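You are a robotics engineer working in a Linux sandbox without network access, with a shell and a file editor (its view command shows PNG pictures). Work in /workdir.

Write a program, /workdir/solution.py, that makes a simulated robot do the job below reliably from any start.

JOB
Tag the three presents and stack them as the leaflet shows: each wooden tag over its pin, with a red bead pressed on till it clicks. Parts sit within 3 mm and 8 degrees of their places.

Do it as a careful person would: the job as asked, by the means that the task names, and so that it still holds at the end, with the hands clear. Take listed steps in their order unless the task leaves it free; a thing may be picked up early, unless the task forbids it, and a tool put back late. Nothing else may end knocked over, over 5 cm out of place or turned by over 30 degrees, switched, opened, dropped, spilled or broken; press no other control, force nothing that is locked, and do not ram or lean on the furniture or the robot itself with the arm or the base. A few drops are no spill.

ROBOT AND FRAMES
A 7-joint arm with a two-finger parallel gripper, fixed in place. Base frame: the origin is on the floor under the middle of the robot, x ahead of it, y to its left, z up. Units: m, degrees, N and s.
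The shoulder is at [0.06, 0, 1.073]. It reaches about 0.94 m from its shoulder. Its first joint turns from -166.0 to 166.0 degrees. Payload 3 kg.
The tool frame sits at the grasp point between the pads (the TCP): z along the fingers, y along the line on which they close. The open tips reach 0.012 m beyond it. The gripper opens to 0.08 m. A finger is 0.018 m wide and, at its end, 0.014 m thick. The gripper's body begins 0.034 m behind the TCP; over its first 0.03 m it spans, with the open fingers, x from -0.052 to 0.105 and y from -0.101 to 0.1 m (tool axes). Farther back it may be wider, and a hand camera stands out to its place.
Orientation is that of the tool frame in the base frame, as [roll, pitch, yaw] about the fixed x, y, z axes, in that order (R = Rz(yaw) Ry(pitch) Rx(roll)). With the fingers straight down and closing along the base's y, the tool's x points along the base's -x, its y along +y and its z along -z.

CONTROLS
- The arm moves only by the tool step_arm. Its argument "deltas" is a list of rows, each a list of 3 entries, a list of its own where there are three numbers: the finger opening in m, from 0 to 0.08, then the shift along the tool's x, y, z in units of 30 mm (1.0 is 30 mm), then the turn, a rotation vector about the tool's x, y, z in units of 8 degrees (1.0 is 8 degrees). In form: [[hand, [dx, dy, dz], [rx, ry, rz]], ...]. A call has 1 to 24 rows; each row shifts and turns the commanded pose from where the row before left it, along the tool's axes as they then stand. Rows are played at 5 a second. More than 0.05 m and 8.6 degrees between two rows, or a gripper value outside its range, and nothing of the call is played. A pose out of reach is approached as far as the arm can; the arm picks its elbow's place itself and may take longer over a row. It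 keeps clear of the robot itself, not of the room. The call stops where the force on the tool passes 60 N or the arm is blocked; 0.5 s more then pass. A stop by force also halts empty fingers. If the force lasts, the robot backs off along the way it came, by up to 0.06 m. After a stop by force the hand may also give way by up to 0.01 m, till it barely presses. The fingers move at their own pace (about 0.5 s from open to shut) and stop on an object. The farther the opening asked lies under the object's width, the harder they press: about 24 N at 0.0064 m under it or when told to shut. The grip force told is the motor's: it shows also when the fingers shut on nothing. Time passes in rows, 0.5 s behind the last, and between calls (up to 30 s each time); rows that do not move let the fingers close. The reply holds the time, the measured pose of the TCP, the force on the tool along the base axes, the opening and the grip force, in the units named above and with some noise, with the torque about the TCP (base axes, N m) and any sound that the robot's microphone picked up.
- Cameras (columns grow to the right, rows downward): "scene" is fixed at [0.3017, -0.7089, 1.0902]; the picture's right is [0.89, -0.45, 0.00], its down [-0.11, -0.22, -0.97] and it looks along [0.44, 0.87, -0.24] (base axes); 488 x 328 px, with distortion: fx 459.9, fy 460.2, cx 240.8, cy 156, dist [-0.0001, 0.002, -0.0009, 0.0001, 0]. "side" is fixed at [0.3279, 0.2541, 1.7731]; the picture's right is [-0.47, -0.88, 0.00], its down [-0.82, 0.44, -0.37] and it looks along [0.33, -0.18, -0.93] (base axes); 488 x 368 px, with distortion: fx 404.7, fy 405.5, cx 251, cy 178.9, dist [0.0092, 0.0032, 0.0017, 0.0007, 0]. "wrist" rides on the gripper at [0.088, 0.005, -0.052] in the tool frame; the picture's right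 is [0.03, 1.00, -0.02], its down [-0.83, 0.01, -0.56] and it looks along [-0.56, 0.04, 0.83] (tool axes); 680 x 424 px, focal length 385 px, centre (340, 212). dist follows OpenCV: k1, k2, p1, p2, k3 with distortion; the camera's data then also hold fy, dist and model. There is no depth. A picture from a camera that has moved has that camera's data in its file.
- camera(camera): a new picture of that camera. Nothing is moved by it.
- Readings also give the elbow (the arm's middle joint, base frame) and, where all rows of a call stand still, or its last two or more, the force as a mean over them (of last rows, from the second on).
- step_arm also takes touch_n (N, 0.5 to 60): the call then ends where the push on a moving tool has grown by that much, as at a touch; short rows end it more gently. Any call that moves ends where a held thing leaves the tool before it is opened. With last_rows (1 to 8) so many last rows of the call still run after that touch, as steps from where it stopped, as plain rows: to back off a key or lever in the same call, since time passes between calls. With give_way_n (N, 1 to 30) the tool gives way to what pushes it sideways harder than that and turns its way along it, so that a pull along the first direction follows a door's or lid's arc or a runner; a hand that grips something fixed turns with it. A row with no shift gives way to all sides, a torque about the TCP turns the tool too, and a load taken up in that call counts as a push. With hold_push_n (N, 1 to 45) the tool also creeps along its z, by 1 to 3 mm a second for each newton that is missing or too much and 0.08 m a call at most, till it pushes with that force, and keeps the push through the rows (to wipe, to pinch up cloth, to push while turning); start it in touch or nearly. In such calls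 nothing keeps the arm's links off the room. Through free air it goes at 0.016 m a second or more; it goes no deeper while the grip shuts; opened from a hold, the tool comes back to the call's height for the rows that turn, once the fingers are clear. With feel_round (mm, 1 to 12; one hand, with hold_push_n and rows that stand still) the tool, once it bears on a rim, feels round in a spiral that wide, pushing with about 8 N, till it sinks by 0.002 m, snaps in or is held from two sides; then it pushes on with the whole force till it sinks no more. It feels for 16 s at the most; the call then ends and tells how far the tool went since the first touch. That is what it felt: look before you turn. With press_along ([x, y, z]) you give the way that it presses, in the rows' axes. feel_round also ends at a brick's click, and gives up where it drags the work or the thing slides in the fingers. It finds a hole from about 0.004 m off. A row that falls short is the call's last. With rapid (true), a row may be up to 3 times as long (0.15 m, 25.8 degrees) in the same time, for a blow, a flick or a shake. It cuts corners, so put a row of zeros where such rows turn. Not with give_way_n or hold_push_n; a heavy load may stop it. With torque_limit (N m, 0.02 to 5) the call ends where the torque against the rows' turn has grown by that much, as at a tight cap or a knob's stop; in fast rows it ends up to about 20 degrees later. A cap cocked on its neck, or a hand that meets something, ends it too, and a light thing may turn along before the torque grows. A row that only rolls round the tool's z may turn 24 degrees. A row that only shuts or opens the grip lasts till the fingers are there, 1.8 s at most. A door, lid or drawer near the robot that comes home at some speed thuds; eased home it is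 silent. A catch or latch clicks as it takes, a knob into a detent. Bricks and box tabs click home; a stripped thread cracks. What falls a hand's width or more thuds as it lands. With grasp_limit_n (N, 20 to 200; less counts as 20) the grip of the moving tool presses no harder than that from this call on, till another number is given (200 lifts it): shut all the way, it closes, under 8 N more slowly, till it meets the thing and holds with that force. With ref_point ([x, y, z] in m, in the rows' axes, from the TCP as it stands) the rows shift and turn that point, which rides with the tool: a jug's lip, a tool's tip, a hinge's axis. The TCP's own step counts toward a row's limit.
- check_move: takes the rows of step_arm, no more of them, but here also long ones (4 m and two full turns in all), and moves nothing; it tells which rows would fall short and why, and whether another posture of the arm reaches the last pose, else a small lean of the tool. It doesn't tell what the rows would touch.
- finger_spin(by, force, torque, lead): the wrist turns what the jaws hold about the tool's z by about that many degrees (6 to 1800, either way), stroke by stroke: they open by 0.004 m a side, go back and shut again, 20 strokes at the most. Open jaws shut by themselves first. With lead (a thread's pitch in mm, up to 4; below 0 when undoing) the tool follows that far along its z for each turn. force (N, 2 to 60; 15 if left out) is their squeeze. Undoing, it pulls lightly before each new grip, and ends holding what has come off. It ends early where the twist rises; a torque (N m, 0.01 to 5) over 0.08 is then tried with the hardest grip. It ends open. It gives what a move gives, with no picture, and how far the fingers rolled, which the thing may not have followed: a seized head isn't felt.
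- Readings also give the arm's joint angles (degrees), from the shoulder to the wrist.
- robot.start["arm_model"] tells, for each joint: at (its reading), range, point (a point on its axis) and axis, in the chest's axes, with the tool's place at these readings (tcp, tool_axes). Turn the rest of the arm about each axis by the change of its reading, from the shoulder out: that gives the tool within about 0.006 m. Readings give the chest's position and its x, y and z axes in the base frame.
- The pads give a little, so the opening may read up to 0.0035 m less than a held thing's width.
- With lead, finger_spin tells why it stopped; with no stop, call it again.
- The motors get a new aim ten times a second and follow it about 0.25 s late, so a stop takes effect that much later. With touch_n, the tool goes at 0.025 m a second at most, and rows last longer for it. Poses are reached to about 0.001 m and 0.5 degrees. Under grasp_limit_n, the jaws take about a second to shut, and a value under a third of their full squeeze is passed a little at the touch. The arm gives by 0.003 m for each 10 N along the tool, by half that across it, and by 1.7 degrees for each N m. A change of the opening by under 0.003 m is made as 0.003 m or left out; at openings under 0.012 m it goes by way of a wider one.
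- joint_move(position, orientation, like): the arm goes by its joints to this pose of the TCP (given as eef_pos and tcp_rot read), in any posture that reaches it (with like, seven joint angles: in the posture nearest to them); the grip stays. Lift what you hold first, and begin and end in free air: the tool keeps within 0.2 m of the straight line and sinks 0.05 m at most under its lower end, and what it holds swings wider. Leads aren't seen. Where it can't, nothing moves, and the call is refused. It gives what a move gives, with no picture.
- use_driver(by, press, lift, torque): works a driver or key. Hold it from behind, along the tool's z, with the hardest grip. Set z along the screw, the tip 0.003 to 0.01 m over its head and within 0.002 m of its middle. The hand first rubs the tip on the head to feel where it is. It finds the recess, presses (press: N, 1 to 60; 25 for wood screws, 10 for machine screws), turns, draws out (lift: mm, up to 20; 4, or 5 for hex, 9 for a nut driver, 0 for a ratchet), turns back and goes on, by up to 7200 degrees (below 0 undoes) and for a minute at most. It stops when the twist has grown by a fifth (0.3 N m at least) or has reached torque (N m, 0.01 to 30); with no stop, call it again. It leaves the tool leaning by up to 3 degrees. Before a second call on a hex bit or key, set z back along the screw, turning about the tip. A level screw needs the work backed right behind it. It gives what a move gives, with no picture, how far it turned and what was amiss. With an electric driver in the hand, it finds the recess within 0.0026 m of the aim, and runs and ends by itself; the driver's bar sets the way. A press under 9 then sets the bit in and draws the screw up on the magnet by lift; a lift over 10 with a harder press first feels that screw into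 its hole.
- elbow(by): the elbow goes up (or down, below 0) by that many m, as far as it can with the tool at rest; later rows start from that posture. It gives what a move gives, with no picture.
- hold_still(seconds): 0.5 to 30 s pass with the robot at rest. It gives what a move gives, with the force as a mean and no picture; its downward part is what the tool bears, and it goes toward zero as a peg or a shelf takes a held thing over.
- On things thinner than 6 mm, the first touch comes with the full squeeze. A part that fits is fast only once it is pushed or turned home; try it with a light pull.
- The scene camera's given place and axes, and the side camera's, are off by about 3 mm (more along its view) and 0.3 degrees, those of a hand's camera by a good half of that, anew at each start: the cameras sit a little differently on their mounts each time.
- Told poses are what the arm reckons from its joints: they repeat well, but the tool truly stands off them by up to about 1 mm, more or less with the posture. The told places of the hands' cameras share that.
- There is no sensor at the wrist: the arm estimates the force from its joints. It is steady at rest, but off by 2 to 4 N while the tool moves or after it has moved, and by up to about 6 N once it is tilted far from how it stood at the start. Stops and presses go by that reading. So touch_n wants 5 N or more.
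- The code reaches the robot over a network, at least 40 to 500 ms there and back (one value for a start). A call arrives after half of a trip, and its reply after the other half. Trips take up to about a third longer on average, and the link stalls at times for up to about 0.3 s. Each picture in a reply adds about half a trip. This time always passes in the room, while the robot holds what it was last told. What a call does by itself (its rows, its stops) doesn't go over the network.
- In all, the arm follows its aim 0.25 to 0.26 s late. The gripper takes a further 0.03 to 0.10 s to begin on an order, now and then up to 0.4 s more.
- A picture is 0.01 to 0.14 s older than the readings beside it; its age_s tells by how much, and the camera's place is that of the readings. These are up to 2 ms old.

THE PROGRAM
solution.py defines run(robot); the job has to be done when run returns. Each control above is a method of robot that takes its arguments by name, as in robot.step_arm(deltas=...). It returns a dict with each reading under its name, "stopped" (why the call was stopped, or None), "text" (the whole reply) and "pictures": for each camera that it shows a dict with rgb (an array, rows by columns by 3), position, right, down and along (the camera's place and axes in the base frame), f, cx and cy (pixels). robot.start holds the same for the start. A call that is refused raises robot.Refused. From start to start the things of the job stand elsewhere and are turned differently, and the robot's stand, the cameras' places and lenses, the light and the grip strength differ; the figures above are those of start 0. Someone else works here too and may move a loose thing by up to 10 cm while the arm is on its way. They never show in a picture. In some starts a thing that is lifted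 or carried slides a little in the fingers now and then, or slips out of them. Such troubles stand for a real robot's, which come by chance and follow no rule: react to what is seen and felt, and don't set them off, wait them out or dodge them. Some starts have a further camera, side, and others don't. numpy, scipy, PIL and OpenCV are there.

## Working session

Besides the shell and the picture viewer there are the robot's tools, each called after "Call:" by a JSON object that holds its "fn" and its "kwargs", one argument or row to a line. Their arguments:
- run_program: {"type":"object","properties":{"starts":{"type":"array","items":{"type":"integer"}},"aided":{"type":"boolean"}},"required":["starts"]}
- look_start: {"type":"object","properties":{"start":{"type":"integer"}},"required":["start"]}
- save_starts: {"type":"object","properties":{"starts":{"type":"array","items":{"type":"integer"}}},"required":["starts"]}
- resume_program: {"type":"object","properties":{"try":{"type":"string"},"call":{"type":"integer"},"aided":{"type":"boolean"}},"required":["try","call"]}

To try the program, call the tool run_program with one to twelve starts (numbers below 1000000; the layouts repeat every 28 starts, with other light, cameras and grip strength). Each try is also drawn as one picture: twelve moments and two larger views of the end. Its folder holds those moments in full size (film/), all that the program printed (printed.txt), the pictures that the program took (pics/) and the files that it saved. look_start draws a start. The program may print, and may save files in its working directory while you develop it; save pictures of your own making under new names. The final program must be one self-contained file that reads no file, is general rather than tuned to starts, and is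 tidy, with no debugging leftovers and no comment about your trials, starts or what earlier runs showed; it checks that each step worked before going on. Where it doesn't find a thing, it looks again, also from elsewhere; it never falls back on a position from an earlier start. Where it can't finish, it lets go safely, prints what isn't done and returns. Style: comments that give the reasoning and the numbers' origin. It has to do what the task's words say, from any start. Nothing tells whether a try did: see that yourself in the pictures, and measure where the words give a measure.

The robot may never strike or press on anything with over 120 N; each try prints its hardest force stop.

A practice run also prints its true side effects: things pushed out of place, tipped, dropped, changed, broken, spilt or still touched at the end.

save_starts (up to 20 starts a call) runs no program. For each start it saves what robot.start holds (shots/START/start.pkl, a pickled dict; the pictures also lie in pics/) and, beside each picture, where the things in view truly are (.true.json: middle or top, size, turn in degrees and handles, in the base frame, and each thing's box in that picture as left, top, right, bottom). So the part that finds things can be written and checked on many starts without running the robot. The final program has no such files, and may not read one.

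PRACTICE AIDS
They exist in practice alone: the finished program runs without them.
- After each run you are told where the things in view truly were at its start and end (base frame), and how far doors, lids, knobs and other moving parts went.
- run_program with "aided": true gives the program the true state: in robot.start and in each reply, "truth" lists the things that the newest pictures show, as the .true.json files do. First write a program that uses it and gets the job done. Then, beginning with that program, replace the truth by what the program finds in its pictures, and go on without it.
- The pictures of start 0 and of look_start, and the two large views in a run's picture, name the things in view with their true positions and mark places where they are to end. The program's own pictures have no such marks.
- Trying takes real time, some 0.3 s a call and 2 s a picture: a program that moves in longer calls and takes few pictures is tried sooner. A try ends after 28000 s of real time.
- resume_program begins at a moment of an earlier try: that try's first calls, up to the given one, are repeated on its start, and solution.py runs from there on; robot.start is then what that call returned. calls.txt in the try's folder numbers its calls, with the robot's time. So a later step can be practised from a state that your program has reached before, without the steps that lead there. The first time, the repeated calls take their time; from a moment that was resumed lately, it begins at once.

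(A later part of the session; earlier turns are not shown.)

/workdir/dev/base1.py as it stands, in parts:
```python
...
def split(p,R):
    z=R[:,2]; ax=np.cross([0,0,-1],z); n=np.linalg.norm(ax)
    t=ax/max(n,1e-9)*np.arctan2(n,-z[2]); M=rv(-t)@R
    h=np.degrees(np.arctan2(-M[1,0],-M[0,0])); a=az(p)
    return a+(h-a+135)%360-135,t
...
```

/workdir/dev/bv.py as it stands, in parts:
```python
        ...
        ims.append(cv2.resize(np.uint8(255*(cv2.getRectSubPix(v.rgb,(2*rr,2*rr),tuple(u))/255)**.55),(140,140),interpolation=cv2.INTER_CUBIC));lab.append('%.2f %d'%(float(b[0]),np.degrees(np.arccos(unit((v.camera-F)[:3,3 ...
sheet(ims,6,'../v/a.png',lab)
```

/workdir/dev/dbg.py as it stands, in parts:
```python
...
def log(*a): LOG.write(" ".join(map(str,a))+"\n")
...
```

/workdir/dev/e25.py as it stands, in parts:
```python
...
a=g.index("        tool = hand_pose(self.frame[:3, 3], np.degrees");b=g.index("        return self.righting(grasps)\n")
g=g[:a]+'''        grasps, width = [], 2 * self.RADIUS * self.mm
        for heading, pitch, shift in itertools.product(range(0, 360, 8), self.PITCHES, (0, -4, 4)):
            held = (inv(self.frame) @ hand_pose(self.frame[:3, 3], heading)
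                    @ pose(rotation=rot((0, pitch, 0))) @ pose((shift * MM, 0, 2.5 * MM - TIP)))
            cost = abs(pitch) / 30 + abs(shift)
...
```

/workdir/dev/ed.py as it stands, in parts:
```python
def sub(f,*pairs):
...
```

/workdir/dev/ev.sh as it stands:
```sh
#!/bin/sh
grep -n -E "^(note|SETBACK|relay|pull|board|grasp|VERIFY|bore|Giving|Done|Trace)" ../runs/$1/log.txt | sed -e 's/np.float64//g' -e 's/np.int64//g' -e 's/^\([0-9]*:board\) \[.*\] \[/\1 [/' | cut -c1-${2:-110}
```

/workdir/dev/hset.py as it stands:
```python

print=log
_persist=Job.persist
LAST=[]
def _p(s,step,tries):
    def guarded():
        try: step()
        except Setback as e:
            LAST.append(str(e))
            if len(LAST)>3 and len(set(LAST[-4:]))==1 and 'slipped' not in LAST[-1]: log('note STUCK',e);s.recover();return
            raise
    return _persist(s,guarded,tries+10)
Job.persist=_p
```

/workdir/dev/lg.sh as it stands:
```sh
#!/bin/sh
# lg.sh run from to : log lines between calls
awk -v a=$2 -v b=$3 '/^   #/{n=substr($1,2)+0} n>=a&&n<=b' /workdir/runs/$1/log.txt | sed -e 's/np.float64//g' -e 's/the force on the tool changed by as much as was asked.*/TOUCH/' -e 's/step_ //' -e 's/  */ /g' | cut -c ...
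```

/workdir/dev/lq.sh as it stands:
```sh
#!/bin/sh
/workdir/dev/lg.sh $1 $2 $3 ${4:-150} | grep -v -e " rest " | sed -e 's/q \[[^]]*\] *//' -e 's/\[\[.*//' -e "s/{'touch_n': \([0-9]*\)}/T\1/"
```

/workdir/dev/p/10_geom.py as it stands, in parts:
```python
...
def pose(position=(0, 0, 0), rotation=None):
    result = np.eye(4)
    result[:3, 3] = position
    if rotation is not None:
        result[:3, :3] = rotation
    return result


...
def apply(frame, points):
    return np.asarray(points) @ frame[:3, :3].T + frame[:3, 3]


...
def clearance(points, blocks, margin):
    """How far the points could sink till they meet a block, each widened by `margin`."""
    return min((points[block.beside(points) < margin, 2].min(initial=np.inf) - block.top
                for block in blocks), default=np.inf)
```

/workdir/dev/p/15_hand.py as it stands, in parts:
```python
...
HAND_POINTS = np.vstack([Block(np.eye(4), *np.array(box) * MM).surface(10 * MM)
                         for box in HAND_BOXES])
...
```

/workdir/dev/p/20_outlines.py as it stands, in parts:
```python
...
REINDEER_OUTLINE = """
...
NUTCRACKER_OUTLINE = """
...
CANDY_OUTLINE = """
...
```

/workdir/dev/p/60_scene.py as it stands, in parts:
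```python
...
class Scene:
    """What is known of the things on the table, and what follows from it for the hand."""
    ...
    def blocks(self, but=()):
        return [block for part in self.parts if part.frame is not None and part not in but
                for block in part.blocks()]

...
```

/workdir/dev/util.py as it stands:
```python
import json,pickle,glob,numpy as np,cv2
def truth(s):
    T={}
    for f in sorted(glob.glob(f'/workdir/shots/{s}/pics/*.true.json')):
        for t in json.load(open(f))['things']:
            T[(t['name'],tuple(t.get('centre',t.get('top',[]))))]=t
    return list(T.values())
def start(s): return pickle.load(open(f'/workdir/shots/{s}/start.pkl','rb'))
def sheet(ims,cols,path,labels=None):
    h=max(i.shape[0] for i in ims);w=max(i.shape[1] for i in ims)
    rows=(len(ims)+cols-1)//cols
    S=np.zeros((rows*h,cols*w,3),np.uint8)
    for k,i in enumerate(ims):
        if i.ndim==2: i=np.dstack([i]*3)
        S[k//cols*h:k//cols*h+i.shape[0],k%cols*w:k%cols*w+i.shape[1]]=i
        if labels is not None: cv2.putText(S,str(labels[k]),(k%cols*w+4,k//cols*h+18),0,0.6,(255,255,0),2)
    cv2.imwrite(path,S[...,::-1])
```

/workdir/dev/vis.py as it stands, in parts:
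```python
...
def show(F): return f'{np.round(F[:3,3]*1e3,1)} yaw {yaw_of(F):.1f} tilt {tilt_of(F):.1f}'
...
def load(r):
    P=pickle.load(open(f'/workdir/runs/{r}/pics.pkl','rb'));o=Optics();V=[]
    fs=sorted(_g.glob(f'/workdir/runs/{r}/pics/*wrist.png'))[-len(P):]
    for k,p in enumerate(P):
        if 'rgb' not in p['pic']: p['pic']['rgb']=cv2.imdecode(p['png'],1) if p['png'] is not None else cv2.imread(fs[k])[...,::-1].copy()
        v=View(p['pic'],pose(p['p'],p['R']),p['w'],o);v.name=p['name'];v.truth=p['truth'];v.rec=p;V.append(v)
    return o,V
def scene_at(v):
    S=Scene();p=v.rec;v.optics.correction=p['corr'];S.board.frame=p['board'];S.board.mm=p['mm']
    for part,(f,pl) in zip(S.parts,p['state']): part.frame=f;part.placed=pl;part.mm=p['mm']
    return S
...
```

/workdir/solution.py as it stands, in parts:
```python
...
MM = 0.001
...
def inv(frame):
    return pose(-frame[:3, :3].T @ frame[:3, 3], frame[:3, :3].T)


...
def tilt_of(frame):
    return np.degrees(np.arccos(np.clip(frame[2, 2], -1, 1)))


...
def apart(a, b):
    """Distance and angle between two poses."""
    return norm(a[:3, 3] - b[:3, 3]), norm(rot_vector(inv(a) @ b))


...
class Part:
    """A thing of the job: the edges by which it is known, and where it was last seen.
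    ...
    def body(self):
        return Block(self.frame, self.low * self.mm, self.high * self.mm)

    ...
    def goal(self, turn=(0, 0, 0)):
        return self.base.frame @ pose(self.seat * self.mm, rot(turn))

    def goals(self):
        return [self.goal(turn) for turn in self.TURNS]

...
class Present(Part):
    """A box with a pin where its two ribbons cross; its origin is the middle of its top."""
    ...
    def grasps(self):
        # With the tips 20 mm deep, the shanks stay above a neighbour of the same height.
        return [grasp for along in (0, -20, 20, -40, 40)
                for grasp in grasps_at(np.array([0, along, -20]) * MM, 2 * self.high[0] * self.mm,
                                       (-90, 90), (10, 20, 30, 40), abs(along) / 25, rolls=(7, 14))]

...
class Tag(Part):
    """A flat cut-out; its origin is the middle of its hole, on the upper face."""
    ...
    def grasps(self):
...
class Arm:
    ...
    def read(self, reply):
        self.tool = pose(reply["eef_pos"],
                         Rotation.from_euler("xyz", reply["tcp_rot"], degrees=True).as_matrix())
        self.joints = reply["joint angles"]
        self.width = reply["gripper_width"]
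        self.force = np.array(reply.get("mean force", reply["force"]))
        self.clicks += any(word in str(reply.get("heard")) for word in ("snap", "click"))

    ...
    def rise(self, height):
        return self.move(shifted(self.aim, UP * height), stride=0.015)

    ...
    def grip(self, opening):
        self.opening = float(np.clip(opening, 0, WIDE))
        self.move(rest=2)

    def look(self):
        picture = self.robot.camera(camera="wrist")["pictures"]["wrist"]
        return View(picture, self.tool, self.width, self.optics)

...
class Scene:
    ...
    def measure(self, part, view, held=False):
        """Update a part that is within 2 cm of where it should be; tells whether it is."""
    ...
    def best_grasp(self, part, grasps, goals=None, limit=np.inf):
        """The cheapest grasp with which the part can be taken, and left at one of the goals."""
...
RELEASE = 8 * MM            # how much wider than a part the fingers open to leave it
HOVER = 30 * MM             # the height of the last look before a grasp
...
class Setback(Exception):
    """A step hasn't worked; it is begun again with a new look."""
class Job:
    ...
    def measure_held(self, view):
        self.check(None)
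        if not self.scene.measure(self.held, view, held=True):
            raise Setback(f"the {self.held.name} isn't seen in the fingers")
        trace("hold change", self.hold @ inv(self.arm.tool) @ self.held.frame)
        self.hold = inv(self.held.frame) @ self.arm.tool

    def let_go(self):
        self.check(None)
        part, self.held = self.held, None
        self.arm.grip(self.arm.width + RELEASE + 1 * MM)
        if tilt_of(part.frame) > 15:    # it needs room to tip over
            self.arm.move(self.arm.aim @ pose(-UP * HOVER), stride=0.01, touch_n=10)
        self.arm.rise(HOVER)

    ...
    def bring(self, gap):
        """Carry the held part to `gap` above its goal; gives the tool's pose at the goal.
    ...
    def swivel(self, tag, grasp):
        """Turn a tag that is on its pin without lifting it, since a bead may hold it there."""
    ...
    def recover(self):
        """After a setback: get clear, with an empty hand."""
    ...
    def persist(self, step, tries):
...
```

View /workdir/v/a.png

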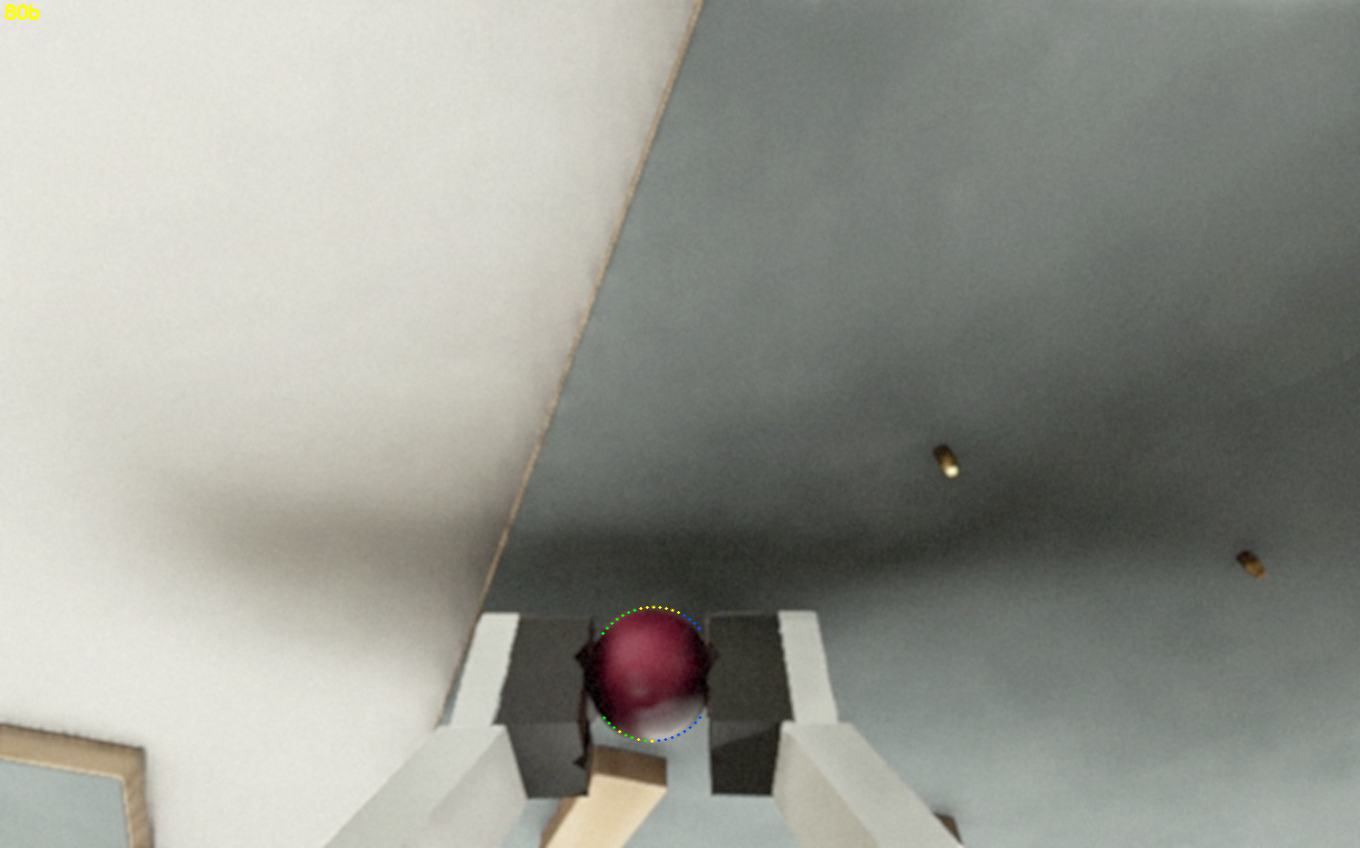

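```bash
cd /workdir/dev; ./lq.sh 035_start224 263 270 170 | cut -c1-150; cp -r p old/p035; cat ed.py; grep -n "trace(" p/*.py | cut -c1-110; cat rep.py
```

```text
 #263 458.7 elbow n=0 {'by': 0.2} [ 615. -133.7 872.1] F [-0.4, -1.0, -0.5] w 80.0 {'out of reach, approached as far as the arm can': 'ro
 #264 pic 70
red bead is 1.0 60.0 [ 636.8 -125.8 752.4] yaw -12.3 tilt 0.0
grasp red bead 0.0s y0 sh0 L[0 0] tw45
 #265 461.1 n=6 [ 637.3 -126.4 789. ] F [-0.8, -1.2, -1.0] w 37.2 
 #266 pic 71
red bead is 1.0 60.0 [ 637.2 -125.5 752.4] yaw -12.3 tilt 0.0
 #267 462.7 n=4 [ 636.4 -125. 790.3] F [-1.0, -1.2, -1.6] w 37.2 
settle 0 [ 0.76 -0.47 -0.62]
 #268 465.5 n=8 T8 [ 637.9 -124.6 762.5] F [-1.6, -2.3, -0.9] w 37.2 stopped in row 8: TOUCH
SETBACK the arm was stopped (stopped in row 8: TOUCH
 #269 466.5 n=2 [ 636.5 -125.1 781.9] F [0.4, -1.2, -1.3] w 37.2 
 #270 467.4 n=1 [ 636. -124.7 813.4] F [1.1, -1.8, -1.8] w 37.2 
def sub(f,*pairs):
    import glob
    p=glob.glob('/workdir/dev/p/%s*.py'%f)[0] if f[0].isdigit() else f
    g=open(p).read()
    for a,b in zip(pairs[::2],pairs[1::2]):
        assert g.count(a)==1,(g.count(a),a)
        g=g.replace(a,b)
    open(p,'w').write(g)
p/40_view.py:171:    trace("bore", share.min(), norm(tips[share.argmin()]))
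p/50_arm.py:61:            trace("settle", step, error * 1e3)
p/60_scene.py:60:            trace(part.name, "fit", fit.score, fit.count, fit.frame, own, colours and np.int3
p/60_scene.py:87:            trace(part.name, "is", fit.score, fit.count, part.frame)
p/70_job.py:110:        trace("calibrated", brown.mm * 1e3, self.arm.optics.correction[:3, 3] * 1e3, fit.frame
p/70_job.py:126:        trace("touch", error * 1e3)
p/70_job.py:164:        trace("board", [(round(f.score, 2), f.count) for f in fits], fit.frame)
p/70_job.py:260:        trace("hold change", self.hold @ inv(self.arm.tool) @ self.held.frame)
p/70_job.py:279:        trace("note aside", part.name, tilt_of(part.set_down(self.hold)), lean_of(target), twi
p/70_job.py:331:            trace("threaded", stopped, np.array(tag.error()) * (1e3, 1e3, 1))
p/70_job.py:360:            trace("bead down", radius, angle, (arm.tool - spot)[:3, 3] * 1e3)
p/70_job.py:410:            trace("pull", pull * 1e3, scene.awkwardness(brown.frame, wanted), len(wanted))
p/70_job.py:430:        trace("relay", part.name, desc(part, grasp), "tilt", tilt_of(part.frame))
p/70_job.py:442:        trace("note slide", way * 1e3, lean_of(touch))
p/70_job.py:486:            trace("grasp", part.name, desc(part, grasp))
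p/70_job.py:504:        trace("VERIFY", part.name, part.placed, np.array(part.error()) * (1e3, 1e3, 1))
p/70_job.py:541:        [trace("INSPECT", part.name, part in unseen, np.array(part.error()) * (1e3, 1e3, 1)) f
p/70_job.py:568:                trace("SETBACK", setback)
# rep.py NNN [v] : short report of a batch
import sys,glob,re
for d in sorted(glob.glob(f'/workdir/runs/{sys.argv[1]}_*'),key=lambda d:int(d.split('start')[1])):
    L=open(d+'/log.txt').read().splitlines()
    s=int(d.split('start')[1]);out=[]
    n=0;ins=[];g='';seen={}
    for l in L:
        m=re.match(r'\s+#(\d+) ',l)
        if m: n=m.group(1)
        if l.startswith('grasp'): g=l[6:];th=0
        if l.startswith('threaded'): th+=1
        if l.startswith(('SETBACK','relay','pull','Traceback','note')) or (l.startswith('VERIFY') and 'False' in l) or (l.startswith('bead down') and not l.startswith('bead down 0 0')) or (l.startswith('threaded') and th>1):
            seen[l]=seen.get(l,0)+1
            if seen[l]<3: out.append(f"   {n} {l[:130]}"+(f' <{g}>' if l.startswith(('SETBACK','threaded')) else ''))
        elif l.startswith('INSPECT'):
            v=[float(x) for x in re.findall(r'\d+\.\d*',l)];ins.append(('!' if 'True' in l else '')+f'{v[0]:.1f}'+(f'/{v[2]:.1f}' if 'bead' not in l else ''))
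    print('==',d.split('/')[-1],'L',s%28,'n',n,' '.join(ins))
    for o in out: print(re.sub(r'(?<=\S) +',' ',o))
```

```bash
cd /workdir/dev; grep -n -E "#26[4-9] " ../runs/035_start224/log.txt | cut -c1-330; python3 - <<'E'
from vis import *
o,V=load('035_start224');v=V[71];S=scene_at(V[72])
tool=pose([.6379,-.1246,.7625],v.tool[:3,:3])
for p in S.parts:
    print(p.name,show(p.frame),p.placed,[round(clearance(apply(tool,HAND_POINTS),p.blocks(),m)*1e3,1) for m in (0,.005,.01,.02)])
S2=scene_at(V[78])
for p in S2.parts: print(p.name,show(p.frame))
E
./ev.sh 035_start224 | tail -8
```

```text
524:   #264 pic 70
527:   #265 461.1 step_ n=6  [ 637.3 -126.4  789. ] F [-0.8, -1.2, -1.0] w 37.2 q [6, 35, -18, 117, 21, 31, -59]  
528:   #266 pic 71
530:   #267 462.7 step_ n=4  [ 636.4 -125.   790.3] F [-1.0, -1.2, -1.6] w 37.2 q [7, 35, -18, 117, 21, 31, -59]  
532:   #268 465.5 step_ n=8 {'touch_n': 8} [ 637.9 -124.6  762.5] F [-1.6, -2.3, -0.9] w 37.2 q [5, 39, -16, 115, 22, 29, -60] stopped in row 8: the force on the tool changed by as much as was asked; the commanded pose now lies on the ro {'stopped in row 8': "the force on the tool changed by as much as was asked; the commanded p
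534:   #269 466.5 step_ n=2  [ 636.5 -125.1  781.9] F [0.4, -1.2, -1.3] w 37.2 q [6, 36, -18, 116, 20, 30, -59]  
brown present [661.4 104.5 787.8] yaw -175.4 tilt 0.0 False [np.float64(inf), np.float64(inf), np.float64(inf), np.float64(inf)]
green present [659.3 104.6 829.9] yaw -175.5 tilt 0.0 True [np.float64(inf), np.float64(inf), np.float64(inf), np.float64(inf)]
starry present [577.9  98.4 829.9] yaw -175.5 tilt 0.0 True [np.float64(inf), np.float64(inf), np.float64(inf), np.float64(inf)]
reindeer tag [735.6  93.8 790.7] yaw -175.6 tilt 0.0 True [np.float64(inf), np.float64(inf), np.float64(inf), np.float64(inf)]
nutcracker tag [662.4  63.  832.8] yaw -175.6 tilt 0.0 True [np.float64(inf), np.float64(inf), np.float64(inf), np.float64(inf)]
candy cane tag [580.8  63.5 832.8] yaw -175.6 tilt 0.0 True [np.float64(inf), np.float64(inf), np.float64(inf), np.float64(inf)]
red bead [735.6  93.5 797.4] yaw -175.4 tilt 0.0 True [np.float64(inf), np.float64(inf), np.float64(inf), np.float64(inf)]
red bead [ 637.2 -125.5  752.4] yaw -12.3 tilt 0.0 False [np.float64(35.6), np.float64(35.6), np.float64(35.6), np.float64(35.6)]
red bead [ 645.3 -218.2  752.4] yaw -12.3 tilt 0.0 False [np.float64(inf), np.float64(51.5), np.float64(35.6), np.float64(35.6)]
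brown present [662.  104.6 787.8] yaw -175.4 tilt 0.0
green present [659.9 104.5 829.9] yaw -175.5 tilt 0.0
starry present [578.4  98.5 829.9] yaw -175.5 tilt 0.0
reindeer tag [736.1  94.  790.7] yaw -175.6 tilt 0.0
nutcracker tag [662.8  63.  832.8] yaw -175.5 tilt 0.0
candy cane tag [581.3  63.6 832.8] yaw -175.6 tilt 0.0
red bead [736.1  93.6 797.4] yaw -175.4 tilt 0.0
red bead [ 637.  -125.9  752.4] yaw -12.3 tilt 0.0
red bead [ 645.7 -217.6  752.4] yaw -12.3 tilt 0.0
506:VERIFY red bead True [ 0.81  1.4  59.83]
526:grasp red bead 0.0s y0 sh0 L[0 0] tw45
533:SETBACK the arm was stopped (stopped in row 8: the force on the tool changed by as much as was asked; the 
541:board [690.   85.5 745.7] yaw -89.5 tilt 0.0
566:grasp red bead 0.0s y0 sh0 L[0 0] tw45
596:VERIFY red bead True [  0.26   1.4  179.97]
617:grasp red bead 0.1s y0 sh0 L[0 0] tw-7
650:VERIFY red bead True [  0.5    1.4  119.69]
```

```bash
cd /workdir/dev; python3 - <<'E'
from ed import sub
sub('70','''        if not self.scene.measure(self.held, view, held=True):
            raise''','''        # Glare and the fingers may hide a bead's outline; the opening vouches for it then.
        if not (self.scene.measure(self.held, view, held=True) or isinstance(self.held, Bead)):
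            raise''',
'''        arm, bead = self.arm, self.held
        pin = (Present.PIN_HEIGHT - Tag.THICKNESS) * bead.mm
        target = self.bring(pin + 12 * MM)
''','''        arm, bead, taken = self.arm, self.held, self.hold

        def check_hold():
            # One picture doesn't tell which way a ball has slid, so it has to be taken anew.
            if apart(inv(taken), inv(self.hold))[0] > 2.5 * MM:
                raise Setback("the bead has slid in the fingers")

        pin = (Present.PIN_HEIGHT - Tag.THICKNESS) * bead.mm
        target = self.bring(pin + 12 * MM)
        check_hold()
''',
'''            if arm.tool[2, 3] < spot[2, 3] + pin / 2:
                return self.let_go()
''','''            if arm.tool[2, 3] < spot[2, 3] + pin / 2:
                # The hand also gets down if the bead rolls off the pin's tip.
                self.measure_held(arm.look())
                check_hold()
                return self.let_go()
''')
E
cat > swv.py <<'E'


_work=Job.work;_tt=Job.thread_tag;DONE=set()
def _thread(s):
    tag=s.held
    if tag.name in DONE: return _tt(s)
    DONE.add(tag.name);tag.TURNS=[(a,b,(11,-14,25)[s.scene.tags.index(tag)]) for a,b,_ in Tag.TURNS]
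    try: return _tt(s)
    finally: del tag.TURNS
Job.thread_tag=_thread
def _w(s):
    _work(s)
    for tag,ang in zip(s.scene.tags,(-20,12,-12)):
        log('note harness swivel',tag.name)
        g=s.scene.best_grasp(tag,tag.grasps(),tag.goals())
        tag.goal=lambda turn=(0,0,0),tag=tag,ang=ang: Part.goal(tag,(0,0,ang))
        try: s.swivel(tag,g)
        except Setback as e: log('note harness failed',e);s.recover()
        finally: del tag.goal
    s.persist(s.assemble,tries=14)
Job.work=_w
E
cat p/*.py dbg.py swv.py > ../solution.py; python3 -m py_compile ../solution.py && echo ok
```

```text
ok
```

Call:
{"fn": "run_program", "kwargs": {
  "starts": [225,232,222],
  "aided": true
}}

```text
start 225: the program ran to its end; ended at 211 s after 118 calls; force stops 0; side effects: the hand isn't clear of wood tag deer; picture: runs/036_start225/film.png
truly, at the start (base frame, m): big brown present middle [0.407, 0.495, 0.778], turned 134.0 degrees; slim green present middle [0.242, 0.649, 0.778], turned 31.0 degrees; starry present middle [0.296, 0.786, 0.776], turned -156.0 degrees; reindeer tag middle [0.75, 0.228, 0.76], turned 127.0 degrees; nutcracker tag middle [0.699, 0.296, 0.76], turned 119.0 degrees; candy cane tag middle [0.646, 0.347, 0.76], turned 122.0 degrees; red bead middle [0.624, 0.191, 0.758], turned -137.0 degrees; red bead middle [0.552, 0.191, 0.758], turned -34.0 degrees; red bead middle [0.509, 0.235, 0.758], turned -128.0 degrees; spray bottle middle [0.831, -0.023, 0.876], turned 66.0 degrees; tagging board middle [0.491, 0.442, 0.75], turned -50.0 degrees
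truly, at the end (base frame, m): big brown present middle [0.409, 0.496, 0.778], turned 133.0 degrees; slim green present middle [0.405, 0.499, 0.822], turned 133.0 degrees; starry present middle [0.348, 0.56, 0.822], turned 133.0 degrees; reindeer tag middle [0.456, 0.44, 0.795], turned 136.0 degrees; nutcracker tag middle [0.7, 0.297, 0.76], turned 119.0 degrees; candy cane tag middle [0.647, 0.348, 0.76], turned 122.0 degrees; red bead middle [0.625, 0.192, 0.758], turned -137.0 degrees; red bead middle [0.553, 0.192, 0.758], turned -34.0 degrees; red bead middle [0.51, 0.236, 0.758], turned -128.0 degrees; tagging board middle [0.492, 0.443, 0.75], turned -50.0 degrees; tagging leaflet middle [0.694, 0.691, 0.874], turned -40.0 degrees; tumbler middle [0.871, 0.39, 0.788], turned -65.0 degrees
Trying again: the reindeer tag doesn't sit right on the brown present.
~~~~~^^^^^^
  File "solution.py", line 1857, in transfer
    return self.swivel(part, grasp)
           ~~~~~~~~~~~^^^^^^^^^^^^^
  File "solution.py", line 1704, in swivel
    self.let_go()
    ~~~~~~~~~~~^^
  File "solution.py", line 1626, in let_go
    if tilt_of(part.frame) > 15:    # it needs room to tip over
               ^^^^^^^^^^
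AttributeError: 'NoneType' object has no attribute 'frame'

t 210.9 calls 118 pics 33 cpu 30

start 232: the program ran to its end; ended at 308 s after 171 calls; force stops 0; side effects: present big is still touched; picture: runs/036_start232/film.png
truly, at the start (base frame, m): big brown present middle [0.43, 0.481, 0.784], turned -35.0 degrees; slim green present middle [0.349, 0.348, 0.784], turned -111.0 degrees; starry present middle [0.167, 0.723, 0.784], turned 77.0 degrees; reindeer tag middle [0.693, 0.299, 0.766], turned 157.0 degrees; nutcracker tag middle [0.625, 0.354, 0.766], turned 127.0 degrees; candy cane tag middle [0.567, 0.387, 0.766], turned -11.0 degrees; red bead middle [0.65, 0.217, 0.765], turned -24.0 degrees; red bead middle [0.542, 0.339, 0.765], turned 12.0 degrees; red bead middle [0.577, 0.171, 0.765], turned -156.0 degrees; tagging board middle [0.402, 0.447, 0.757], turned -37.0 degrees
truly, at the end (base frame, m): big brown present middle [0.391, 0.525, 0.784], turned -33.0 degrees; slim green present middle [0.395, 0.524, 0.827], turned -33.0 degrees; starry present middle [0.464, 0.479, 0.827], turned -33.0 degrees; reindeer tag middle [0.332, 0.568, 0.801], turned -33.0 degrees; nutcracker tag middle [0.625, 0.354, 0.766], turned 127.0 degrees; candy cane tag middle [0.567, 0.387, 0.766], turned -10.0 degrees; red bead middle [0.65, 0.217, 0.765], turned -24.0 degrees; red bead middle [0.542, 0.339, 0.765], turned 12.0 degrees; red bead middle [0.577, 0.171, 0.765], turned -156.0 degrees; tagging board middle [0.402, 0.447, 0.757], turned -37.0 degrees; tagging leaflet middle [0.521, 0.741, 0.881], turned -24.0 degrees
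Trying again: the reindeer tag doesn't sit right on the brown present.
~~~~~^^^^^^
  File "solution.py", line 1857, in transfer
    return self.swivel(part, grasp)
           ~~~~~~~~~~~^^^^^^^^^^^^^
  File "solution.py", line 1704, in swivel
    self.let_go()
    ~~~~~~~~~~~^^
  File "solution.py", line 1626, in let_go
    if tilt_of(part.frame) > 15:    # it needs room to tip over
               ^^^^^^^^^^
AttributeError: 'NoneType' object has no attribute 'frame'

t 308.3 calls 171 pics 48 cpu 60

start 222: the program ran to its end; ended at 200 s after 112 calls; force stops 0; side effects: present big is still touched; picture: runs/036_start222/film.png
truly, at the start (base frame, m): big brown present middle [0.564, 0.408, 0.786], turned -119.0 degrees; slim green present middle [0.335, 0.598, 0.786], turned 103.0 degrees; starry present middle [0.443, 0.716, 0.786], turned -44.0 degrees; reindeer tag middle [0.802, 0.13, 0.767], turned 123.0 degrees; nutcracker tag middle [0.755, 0.194, 0.767], turned -37.0 degrees; candy cane tag middle [0.71, 0.257, 0.767], turned 143.0 degrees; red bead middle [0.565, 0.168, 0.766], turned 107.0 degrees; red bead middle [0.726, 0.039, 0.766], turned -104.0 degrees; red bead middle [0.665, 0.175, 0.766], turned 98.0 degrees; tagging board middle [0.572, 0.373, 0.757], turned -58.0 degrees
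truly, at the end (base frame, m): big brown present middle [0.564, 0.408, 0.786], turned -119.0 degrees; slim green present middle [0.563, 0.405, 0.829], turned -119.0 degrees; starry present middle [0.521, 0.332, 0.829], turned -119.0 degrees; reindeer tag middle [0.605, 0.472, 0.803], turned -121.0 degrees; nutcracker tag middle [0.755, 0.194, 0.767], turned -37.0 degrees; candy cane tag middle [0.71, 0.257, 0.767], turned 143.0 degrees; red bead middle [0.565, 0.168, 0.766], turned 107.0 degrees; red bead middle [0.726, 0.039, 0.766], turned -104.0 degrees; red bead middle [0.665, 0.175, 0.766], turned 98.0 degrees; tagging board middle [0.572, 0.373, 0.757], turned -58.0 degrees; tagging leaflet middle [0.826, 0.528, 0.882], turned -63.0 degrees
Trying again: the reindeer tag doesn't sit right on the brown present.
~~~~~^^^^^^
  File "solution.py", line 1857, in transfer
    return self.swivel(part, grasp)
           ~~~~~~~~~~~^^^^^^^^^^^^^
  File "solution.py", line 1704, in swivel
    self.let_go()
    ~~~~~~~~~~~^^
  File "solution.py", line 1626, in let_go
    if tilt_of(part.frame) > 15:    # it needs room to tip over
               ^^^^^^^^^^
AttributeError: 'NoneType' object has no attribute 'frame'

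t 200.0 calls 112 pics 33 cpu 32
```

```bash
cd /workdir/dev; python3 --version; python3 - <<'E'
from ed import sub
sub('70','''        if tilt_of(part.frame) > 15:    # it needs room to tip over''','''        if part and tilt_of(part.frame) > 15:       # it needs room to tip over''',
'''                self.held = None
                self.arm.grip(self.arm.width + RELEASE)
                self.arm.rise(HOVER)
''','''                self.held = None
                self.let_go()
''')
E
cat >> dbg.py <<'E'
import sys
COV=set()
def _line(code,line):
    if code.co_filename==_init.__code__.co_filename: COV.add(line)
    return sys.monitoring.DISABLE
_run2=run
def run(robot):
    try:
        sys.monitoring.use_tool_id(3,'cov');sys.monitoring.register_callback(3,sys.monitoring.events.LINE,_line);sys.monitoring.set_events(3,sys.monitoring.events.LINE)
    except Exception as e: log('nocov',e)
    try: _run2(robot)
    finally: open('cov.txt','w').write(' '.join(map(str,sorted(COV))))
E
cat > cov.py <<'E'
# cov.py run-globs : lines inside functions that no run has executed (matched by text + function)
import sys,glob,ast,os
def lines(src):
    out={}
    for f in ast.walk(ast.parse(src)):
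        if isinstance(f,ast.FunctionDef):
            for n in ast.walk(f):
                if isinstance(n,ast.stmt) and n is not f and not (isinstance(n,ast.Expr) and isinstance(n.value,ast.Constant)):
                    end=n.body[0].lineno-1 if hasattr(n,'body') else n.end_lineno
                    out[n.lineno]=(f.name,src.splitlines()[n.lineno-1].strip()),range(n.lineno,max(end,n.lineno)+1)
    return out
done=set()
for g in sys.argv[1:]:
    L=lines(open(f'builds/{g}.py').read())
    for d in glob.glob(f'../runs/{g}_*/cov.txt'):
        c=set(map(int,open(d).read().split()));done|={k for k,r in L.values() if c&set(r)}
cur=''.join(open(f).read() for f in sorted(glob.glob('p/*.py')))
for n,(k,r) in sorted(lines(cur).items()):
    if k not in done: print(n,k[0],'|',k[1][:90])
E
mkdir -p builds; cat p/*.py dbg.py swv.py > ../solution.py; python3 -m py_compile ../solution.py && cp ../solution.py builds/037.py; cat mkd.sh drop.py
```

```text
Python 3.13.15
#!/bin/sh
cd /workdir/dev; cat p/*.py dbg.py drop.py hset.py > ../solution.py; echo "$1" >> ../solution.py; python3 -m py_compile ../solution.py

# practice harness: let go of parts in mid-carry
DROPPED=set();_getattr=Spy.__getattr__;_bring=Job.bring;CARRY=[None]
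RNG=None
def _b(s,gap):
    global RNG
    RNG=RNG or np.random.default_rng(int(s.scene.brown.mm*1e9)+SEED)
    i=s.scene.parts.index(s.held)
    if i in WHICH and i not in DROPPED: CARRY[0]=i
    try: return _bring(s,gap)
    finally: CARRY[0]=None
Job.bring=_b
def _g(s,name):
    f=_getattr(s,name)
    def call(**k):
        if name=='step_arm' and CARRY[0] is not None and len(k['deltas'])>=4 and 'touch_n' not in k:
            DROPPED.add(CARRY[0]);CARRY[0]=None;d=k['deltas'];r=int(RNG.uniform(*SHARE)*len(d));w=min(.08,JOB[0].arm.width+.012)
            rows=d[:r]+[[w,*x[1:]] for x in d[r:r+2]]
            log('note DROP',JOB[0].held.name,r,len(d));o=dict(f(deltas=rows));o['stopped']='the held thing left the tool'
            o2=f(deltas=[[w,[0,0,-.7],[0,0,0]]]);o.update({a:b for a,b in o2.items() if a!='stopped'});return o
        return f(**k)
    return call
Spy.__getattr__=_g
```

Call:
{"fn": "run_program", "kwargs": {
  "starts": [225,232],
  "aided": true
}}

```text
start 225: the program ran to its end; ended at 1248 s after 763 calls; force stops 0; side effects: none; picture: runs/037_start225/film.png
truly, at the start (base frame, m): big brown present middle [0.407, 0.495, 0.778], turned 134.0 degrees; slim green present middle [0.242, 0.649, 0.778], turned 31.0 degrees; starry present middle [0.296, 0.786, 0.776], turned -156.0 degrees; reindeer tag middle [0.75, 0.228, 0.76], turned 127.0 degrees; nutcracker tag middle [0.699, 0.296, 0.76], turned 119.0 degrees; candy cane tag middle [0.646, 0.347, 0.76], turned 122.0 degrees; red bead middle [0.624, 0.191, 0.758], turned -137.0 degrees; red bead middle [0.552, 0.191, 0.758], turned -34.0 degrees; red bead middle [0.509, 0.235, 0.758], turned -128.0 degrees; spray bottle middle [0.831, -0.023, 0.876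], turned 66.0 degrees; tagging board middle [0.491, 0.442, 0.75], turned -50.0 degrees
truly, at the end (base frame, m): big brown present middle [0.412, 0.497, 0.778], turned 133.0 degrees; slim green present middle [0.41, 0.499, 0.822], turned 134.0 degrees; starry present middle [0.352, 0.56, 0.822], turned 133.0 degrees; reindeer tag middle [0.46, 0.441, 0.795], turned 137.0 degrees; nutcracker tag middle [0.407, 0.498, 0.839], turned 136.0 degrees; candy cane tag middle [0.348, 0.559, 0.839], turned 135.0 degrees; red bead middle [0.379, 0.47, 0.849], turned -118.0 degrees; red bead middle [0.451, 0.43, 0.805], turned -75.0 degrees; red bead middle [0.326, 0.536, 0.849], turned 160.0 degrees; tagging board middle [0.494, 0.446, 0.75], turned -50.0 degrees; tagging leaflet middle [0.694, 0.691, 0.874], turned -40.0 degrees
Trying again: the starry present slipped out of the fingers.
Trying again: the reindeer tag doesn't sit right on the brown present.
Trying again: the nutcracker tag doesn't sit right on the green present.
Trying again: the candy cane tag doesn't sit right on the starry present.
Trying again: the candy cane tag doesn't sit right on the starry present.
Trying again: the red bead isn't where it was.
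Trying again: the candy cane tag doesn't sit right on the starry present.
Trying again: the candy cane tag doesn't sit right on the starry present.
Trying again: the candy cane tag doesn't sit right on the starry present.
Done: the presents are stacked and tagged, and all three beads have clicked.
t 1247.9 calls 763 pics 205 cpu 133

start 232: the program ran to its end; ended at 1735 s after 1035 calls; force stops 0; side effects: none; picture: runs/037_start232/film.png
truly, at the start (base frame, m): big brown present middle [0.43, 0.481, 0.784], turned -35.0 degrees; slim green present middle [0.349, 0.348, 0.784], turned -111.0 degrees; starry present middle [0.167, 0.723, 0.784], turned 77.0 degrees; reindeer tag middle [0.693, 0.299, 0.766], turned 157.0 degrees; nutcracker tag middle [0.625, 0.354, 0.766], turned 127.0 degrees; candy cane tag middle [0.567, 0.387, 0.766], turned -11.0 degrees; red bead middle [0.65, 0.217, 0.765], turned -24.0 degrees; red bead middle [0.542, 0.339, 0.765], turned 12.0 degrees; red bead middle [0.577, 0.171, 0.765], turned -156.0 degrees; tagging board middle [0.402, 0.447, 0.757], turned -37.0 degrees
truly, at the end (base frame, m): big brown present middle [0.38, 0.546, 0.784], turned -35.0 degrees; slim green present middle [0.382, 0.544, 0.827], turned -35.0 degrees; starry present middle [0.448, 0.497, 0.827], turned -35.0 degrees; reindeer tag middle [0.322, 0.591, 0.801], turned -36.0 degrees; nutcracker tag middle [0.382, 0.548, 0.844], turned -36.0 degrees; candy cane tag middle [0.45, 0.501, 0.844], turned -36.0 degrees; red bead middle [0.468, 0.526, 0.854], turned -1.0 degrees; red bead middle [0.405, 0.578, 0.854], turned 37.0 degrees; red bead middle [0.329, 0.603, 0.811], turned -50.0 degrees; tagging board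 middle [0.402, 0.447, 0.757], turned -37.0 degrees; tagging leaflet middle [0.521, 0.741, 0.881], turned -24.0 degrees
Trying again: the starry present slipped out of the fingers.
Trying again: the reindeer tag doesn't sit right on the brown present.
Trying again: the nutcracker tag doesn't sit right on the green present.
Trying again: the candy cane tag doesn't sit right on the starry present.
Trying again: the candy cane tag doesn't sit right on the starry present.
Trying again: the candy cane tag doesn't sit right on the starry present.
Trying again: the candy cane tag doesn't sit right on the starry present.
Trying again: the candy cane tag doesn't sit right on the starry present.
Trying again: the candy cane tag doesn't sit right on the starry present.
Trying again: the candy cane tag doesn't sit right on the starry present.
Trying again: the candy cane tag doesn't sit right on the starry present.
Trying again: the candy cane tag doesn't sit right on the starry present.
Trying again: the candy cane tag doesn't sit right on the starry present.
Trying again: the candy cane tag doesn't sit right on the starry present.
Done: the presents are stacked and tagged, and all three beads have clicked.
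t 1734.9 calls 1035 pics 264 cpu 232
```

```bash
cd /workdir/dev; for s in 225 232; do echo == $s; ./ev.sh 037_start$s 90 | grep -v -e board -e SETBACK | grep -e tag -e note; done
```

```text
== 225
230:grasp reindeer tag 1.7s y-46 sh0 L[0 0] tw18
276:VERIFY reindeer tag False [ 0.54  0.   11.2 ]
322:grasp reindeer tag 4.4f y-36 sh0 L[0 0] tw7
349:VERIFY reindeer tag True [0.41 0.   0.45]
353:grasp nutcracker tag 0.5s y-40 sh0 L[0 0] tw4
393:VERIFY nutcracker tag False [ 0.09  0.   13.75]
430:grasp nutcracker tag 3.3f y-40 sh0 L[0 0] tw-25
450:VERIFY nutcracker tag True [0.79 0.   1.39]
454:grasp candy cane tag 1.2s y-15 sh4 L[0 0] tw1
490:VERIFY candy cane tag False [ 0.74  0.   24.58]
583:grasp candy cane tag 3.3f y-15 sh0 L[0 0] tw4
613:VERIFY candy cane tag False [ 0.56  0.   17.11]
721:grasp candy cane tag 3.3f y-15 sh0 L[0 0] tw-4
745:VERIFY candy cane tag True [0.15 0.   1.65]
1063:note harness swivel reindeer tag
1076:note harness swivel nutcracker tag
1093:note harness swivel candy cane tag
1209:grasp reindeer tag 3.3f y-41 sh0 L[0 0] tw-23
1242:VERIFY reindeer tag True [0.64 0.   3.46]
1247:grasp nutcracker tag 3.3f y-40 sh0 L[0 0] tw1
1271:VERIFY nutcracker tag True [0.91 0.   2.61]
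1287:grasp candy cane tag 3.7f y-20 sh0 L[-5  0] tw-15
1314:VERIFY candy cane tag False [0.37 0.   4.79]
1403:grasp candy cane tag 3.7f y-20 sh0 L[-5  0] tw-15
1424:VERIFY candy cane tag False [0.06 0.   4.97]
1511:grasp candy cane tag 3.7f y-20 sh0 L[-5  0] tw-16
1536:VERIFY candy cane tag False [0.72 0.   5.25]
1576:grasp candy cane tag 3.7f y-20 sh0 L[-5  0] tw-14
1597:VERIFY candy cane tag True [0.29 0.   2.93]
== 232
364:grasp reindeer tag 1.7s y-41 sh2 L[0 0] tw40
411:VERIFY reindeer tag False [ 0.45  0.   11.25]
464:grasp reindeer tag None
465:relay reindeer tag None tilt 0.0
466:note slide [-6.47 24.15  0.  ] [-0. -0.  0.]
533:grasp reindeer tag 4.6f y-41 sh0 L[0 0] tw179
556:VERIFY reindeer tag True [0.52 0.   1.17]
562:grasp nutcracker tag 0.7s y-40 sh0 L[0 0] tw5
607:VERIFY nutcracker tag False [ 0.47  0.   14.12]
661:grasp nutcracker tag 3.6f y-40 sh0 L[0 0] tw160
681:VERIFY nutcracker tag True [0.33 0.   0.27]
685:grasp candy cane tag 4.6s y-12 sh4 L[10  0] tw222
725:VERIFY candy cane tag False [ 0.12  0.   25.34]
780:grasp candy cane tag 5.0f y-15 sh0 L[0 0] tw209
805:VERIFY candy cane tag False [0.81 0.   8.88]
924:grasp candy cane tag 3.7f y-15 sh0 L[0 0] tw174
946:VERIFY candy cane tag False [0.39 0.   4.92]
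991:grasp candy cane tag 3.7f y-15 sh0 L[0 0] tw178
1015:VERIFY candy cane tag False [0.1  0.   4.15]
1129:grasp candy cane tag 3.7f y-15 sh0 L[0 0] tw178
1151:VERIFY candy cane tag False [0.21 0.   6.61]
1261:grasp candy cane tag 3.9f y-15 sh0 L[0 0] tw189
1283:VERIFY candy cane tag True [1.17 0.   0.17]
1491:note harness swivel reindeer tag
1506:note harness swivel nutcracker tag
1523:note harness swivel candy cane tag
1576:grasp reindeer tag 3.6f y-41 sh0 L[0 0] tw147
1600:VERIFY reindeer tag True [0.26 0.   0.7 ]
1605:grasp nutcracker tag 3.8f y-40 sh0 L[0 0] tw188
1623:VERIFY nutcracker tag True [0.53 0.   1.24]
1630:grasp candy cane tag 3.7f y-15 sh0 L[0 0] tw170
1651:VERIFY candy cane tag False [0.63 0.   4.47]
1686:grasp candy cane tag 4.1f y-20 sh0 L[-5  0] tw179
1707:VERIFY candy cane tag False [3.55 0.   0.56]
1745:grasp candy cane tag 4.5f y-20 sh0 L[-5  0] tw193
1768:VERIFY candy cane tag False [2.59 0.4  2.02]
1874:grasp candy cane tag 4.2f y-20 sh0 L[-5  0] tw187
1895:VERIFY candy cane tag False [3.2  0.3  1.02]
1997:grasp candy cane tag 4.4f y-20 sh0 L[-5  0] tw191
2023:VERIFY candy cane tag False [ 0.13  0.   15.14]
2133:grasp candy cane tag 4.8f y-20 sh0 L[-5  0] tw198
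2159:VERIFY candy cane tag False [0.55 0.   8.11]
2260:grasp candy cane tag 4.1f y-15 sh0 L[0 0] tw192
2283:VERIFY candy cane tag True [0.38 0.   0.42]
```

```bash
cd /workdir/dev; python3 - <<'E'
from vis import *
S=Scene();ims=[]
for t,o in zip(S.tags,(REINDEER_OUTLINE,NUTCRACKER_OUTLINE,CANDY_OUTLINE)):
    im=np.full((600,360,3),255,np.uint8)
    for y in range(-90,31,10):
        cv2.line(im,(0,150-5*y),(360,150-5*y),(200,200,200));cv2.putText(im,str(y),(0,148-5*y),0,.4,(0,0,0))
    for x in range(-30,31,10): cv2.line(im,(180+5*x,0),(180+5*x,600),(200,200,200))
    for l in o.split(';'):
        p=np.array(l.split(),float).reshape(-1,2)/10
        cv2.polylines(im,[np.int32(np.c_[180+5*p[:,0],150-5*p[:,1]])],True,(150,60,0),2)
    ims.append(im);print(t.name,t.low,t.high,t.handles)
sheet(ims,3,'../v/a.png')
E
./lq.sh 037_start232 236 262 | cut -c1-130 | head -50
```

```text
reindeer tag [-27.  -54.6  -3.1] [29.5 27.   0. ] [(array([ -2.7, -41. ,  -3.1]), np.float64(29.200000000000003)), (array([ -2.7, -36. ,  -3.1]), np.float64(29.200000000000003)), (array([ -2.7, -46. ,  -3.1]), np.float64(29.200000000000003))]
nutcracker tag [-14.6 -84.6  -3.1] [14.1  4.7  0. ] [(array([ -0.25, -40.  ,  -3.1 ]), np.float64(28.7)), (array([ -0.25, -32.  ,  -3.1 ]), np.float64(28.7)), (array([ -0.1, -48. ,  -3.1]), np.float64(27.8)), (array([ -0.1, -13. ,  -3.1]), np.float64(15.600000000000001))]
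candy cane tag [-19.  -70.9  -3.1] [18.5  4.7  0. ] [(array([  4. , -15. ,  -3.1]), np.float64(29.0)), (array([  4. , -12. ,  -3.1]), np.float64(29.0))]
 #236 430.8 n=2 T10 [377.2 554.2 868.1] F [-2.6, -2.1, 0.3] w 25.3 
 #237 431.8 elbow n=0 {'by': 0.2} [377. 554.3 868.2] F [0.1, 0.0, 0.4] w 25.3 {'out of reach, approached as far as 
 #238 pic 67
 TRUTH nutcracker tag (0.377, 0.555, 0.861) -49.0 0
nutcracker tag fit 0.949 503.0 [406.3 579.6 861.9] yaw -49.3 tilt 0.6 True 
nutcracker tag fit 0.949 503.0 [406.3 579.6 861.8] yaw -49.3 tilt 0.6 True 
nutcracker tag fit 0.953 502.0 [406.1 579.5 861.5] yaw -49.3 tilt 0.8 True 
nutcracker tag is 0.953 502.0 [406.1 579.5 861.5] yaw -49.3 tilt 0.8
hold change [ 0.2 0.8 -0.3] yaw 0.1 tilt 0.5
green present is 1.0 155.0 [381.7 544.7 842.5] yaw -35.2 tilt 0.0
 #239 434.3 n=4 [376.6 553.6 865.6] F [-0.4, 0.7, 0.3] w 25.3 
settle 0 [-0.14 -0.16 0.04]
 #240 436.3 n=7 T6 [376.5 553.6 854.8] F [-0.9, -0.1, 0.4] w 25.3 
 #241 pic 68
 TRUTH nutcracker tag (0.377, 0.554, 0.847) -49.0 0
nutcracker tag is 0.976 493.0 [405.8 579. 848.7] yaw -49.3 tilt 0.5
hold change [0. 0.3 0.2] yaw -0.1 tilt 0.4
threaded None [ 0.42 3.22 14.15]
 #242 437.5 n=2 [376.5 553.6 854.7] F [-0.86, 0.01, 0.46] w 34.3 
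 #243 438.6 n=3 [376.5 553.3 884.7] F [0.4, -0.1, -1.3] w 34.3 
 #244 439.5 n=1 [376.5 553.3 917.1] F [-0.9, -0.6, 0.3] w 34.3 
 #245 441.5 n=5 [383.9 566. 949.3] F [-0.5, 0.77, 0.14] w 79.8 
 #246 442.4 elbow n=0 {'by': 0.2} [383.9 566. 949.3] F [-0.4, 1.2, 0.4] w 79.8 {'out of reach, approached as far as
 #247 pic 69
 TRUTH nutcracker tag (0.377, 0.554, 0.844) -49.0 0
green present is 0.983 223.0 [381.8 544.2 842.5] yaw -35.2 tilt 0.0
nutcracker tag is 0.98 550.0 [405.9 578.6 845.5] yaw -49.3 tilt 0.0
VERIFY nutcracker tag False [ 0.47 0. 14.12]
SETBACK the nutcracker tag doesn't sit right on the green present
 #248 443.7 n=2 [384.3 565.8 969.6] F [-1.1, 0.5, -0.7] w 79.8 
 #249 449.1 n=24 [ 438.6 266.7 1111.8] F [-0.6, 0.8, -0.2] w 79.8 
 #250 450.7 n=5 [ 432.2 231.9 1123.6] F [-1.04, 0.17, -0.57] w 79.8 
 #251 pic 70
 #252 453.8 n=12 [ 194.8 415.7 1124.5] F [0.11, -0.72, 0.32] w 79.8 
 #253 454.7 elbow n=0 {'by': 0.2} [ 195. 415.7 1124.5] F [0.9, -0.2, 0.5] w 79.8 {'out of reach, approached as far a
 #254 pic 71
board [((1.0), (337.0)), ((1.0), (337.0)), ((0.1), (332.0)), ((0.09), (338.0)), ((0.09), (338.0))] [401.1 445.8 757.5] yaw -37.0 t
 #255 456.9 n=6 [ 192.1 466.3 1029.7] F [0.1, -0.8, 0.2] w 79.8 
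 #256 457.7 elbow n=0 {'by': 0.2} [ 192. 466.2 1029.9] F [0.1, -0.7, 0.3] w 79.8 {'out of reach, approached as far as t
 #257 pic 72
 #258 461.3 n=14 [ 482.1 245.7 1029.8] F [-0.77, -0.16, 0.56] w 79.8 
 #259 pic 73
brown present is 1.0 137.0 [379.9 545.2 800. ] yaw -35.6 tilt 0.0
nutcracker tag fit 0.756 539.0 [407.3 579.4 844.6] yaw -49.4 tilt 0.8 True 
nutcracker tag fit 0.756 539.0 [407.3 579.4 844.6] yaw -49.4 tilt 0.8 True 
nutcracker tag fit 0.756 539.0 [407.3 579.4 844.6] yaw -49.4 tilt 0.7 True 
nutcracker tag fit 0.761 539.0 [407.3 579.4 844.6] yaw -49.4 tilt 0.7 True 
nutcracker tag fit 0.756 539.0 [407.3 579.4 844.5] yaw -49.4 tilt 0.8 True 
nutcracker tag is 0.761 539.0 [406.2 578.6 845.4] yaw -49.3 tilt 0.0
candy cane tag fit 0.0 0.0 [573.1 418. 768. ] yaw -10.4 tilt 0.0 True None
```

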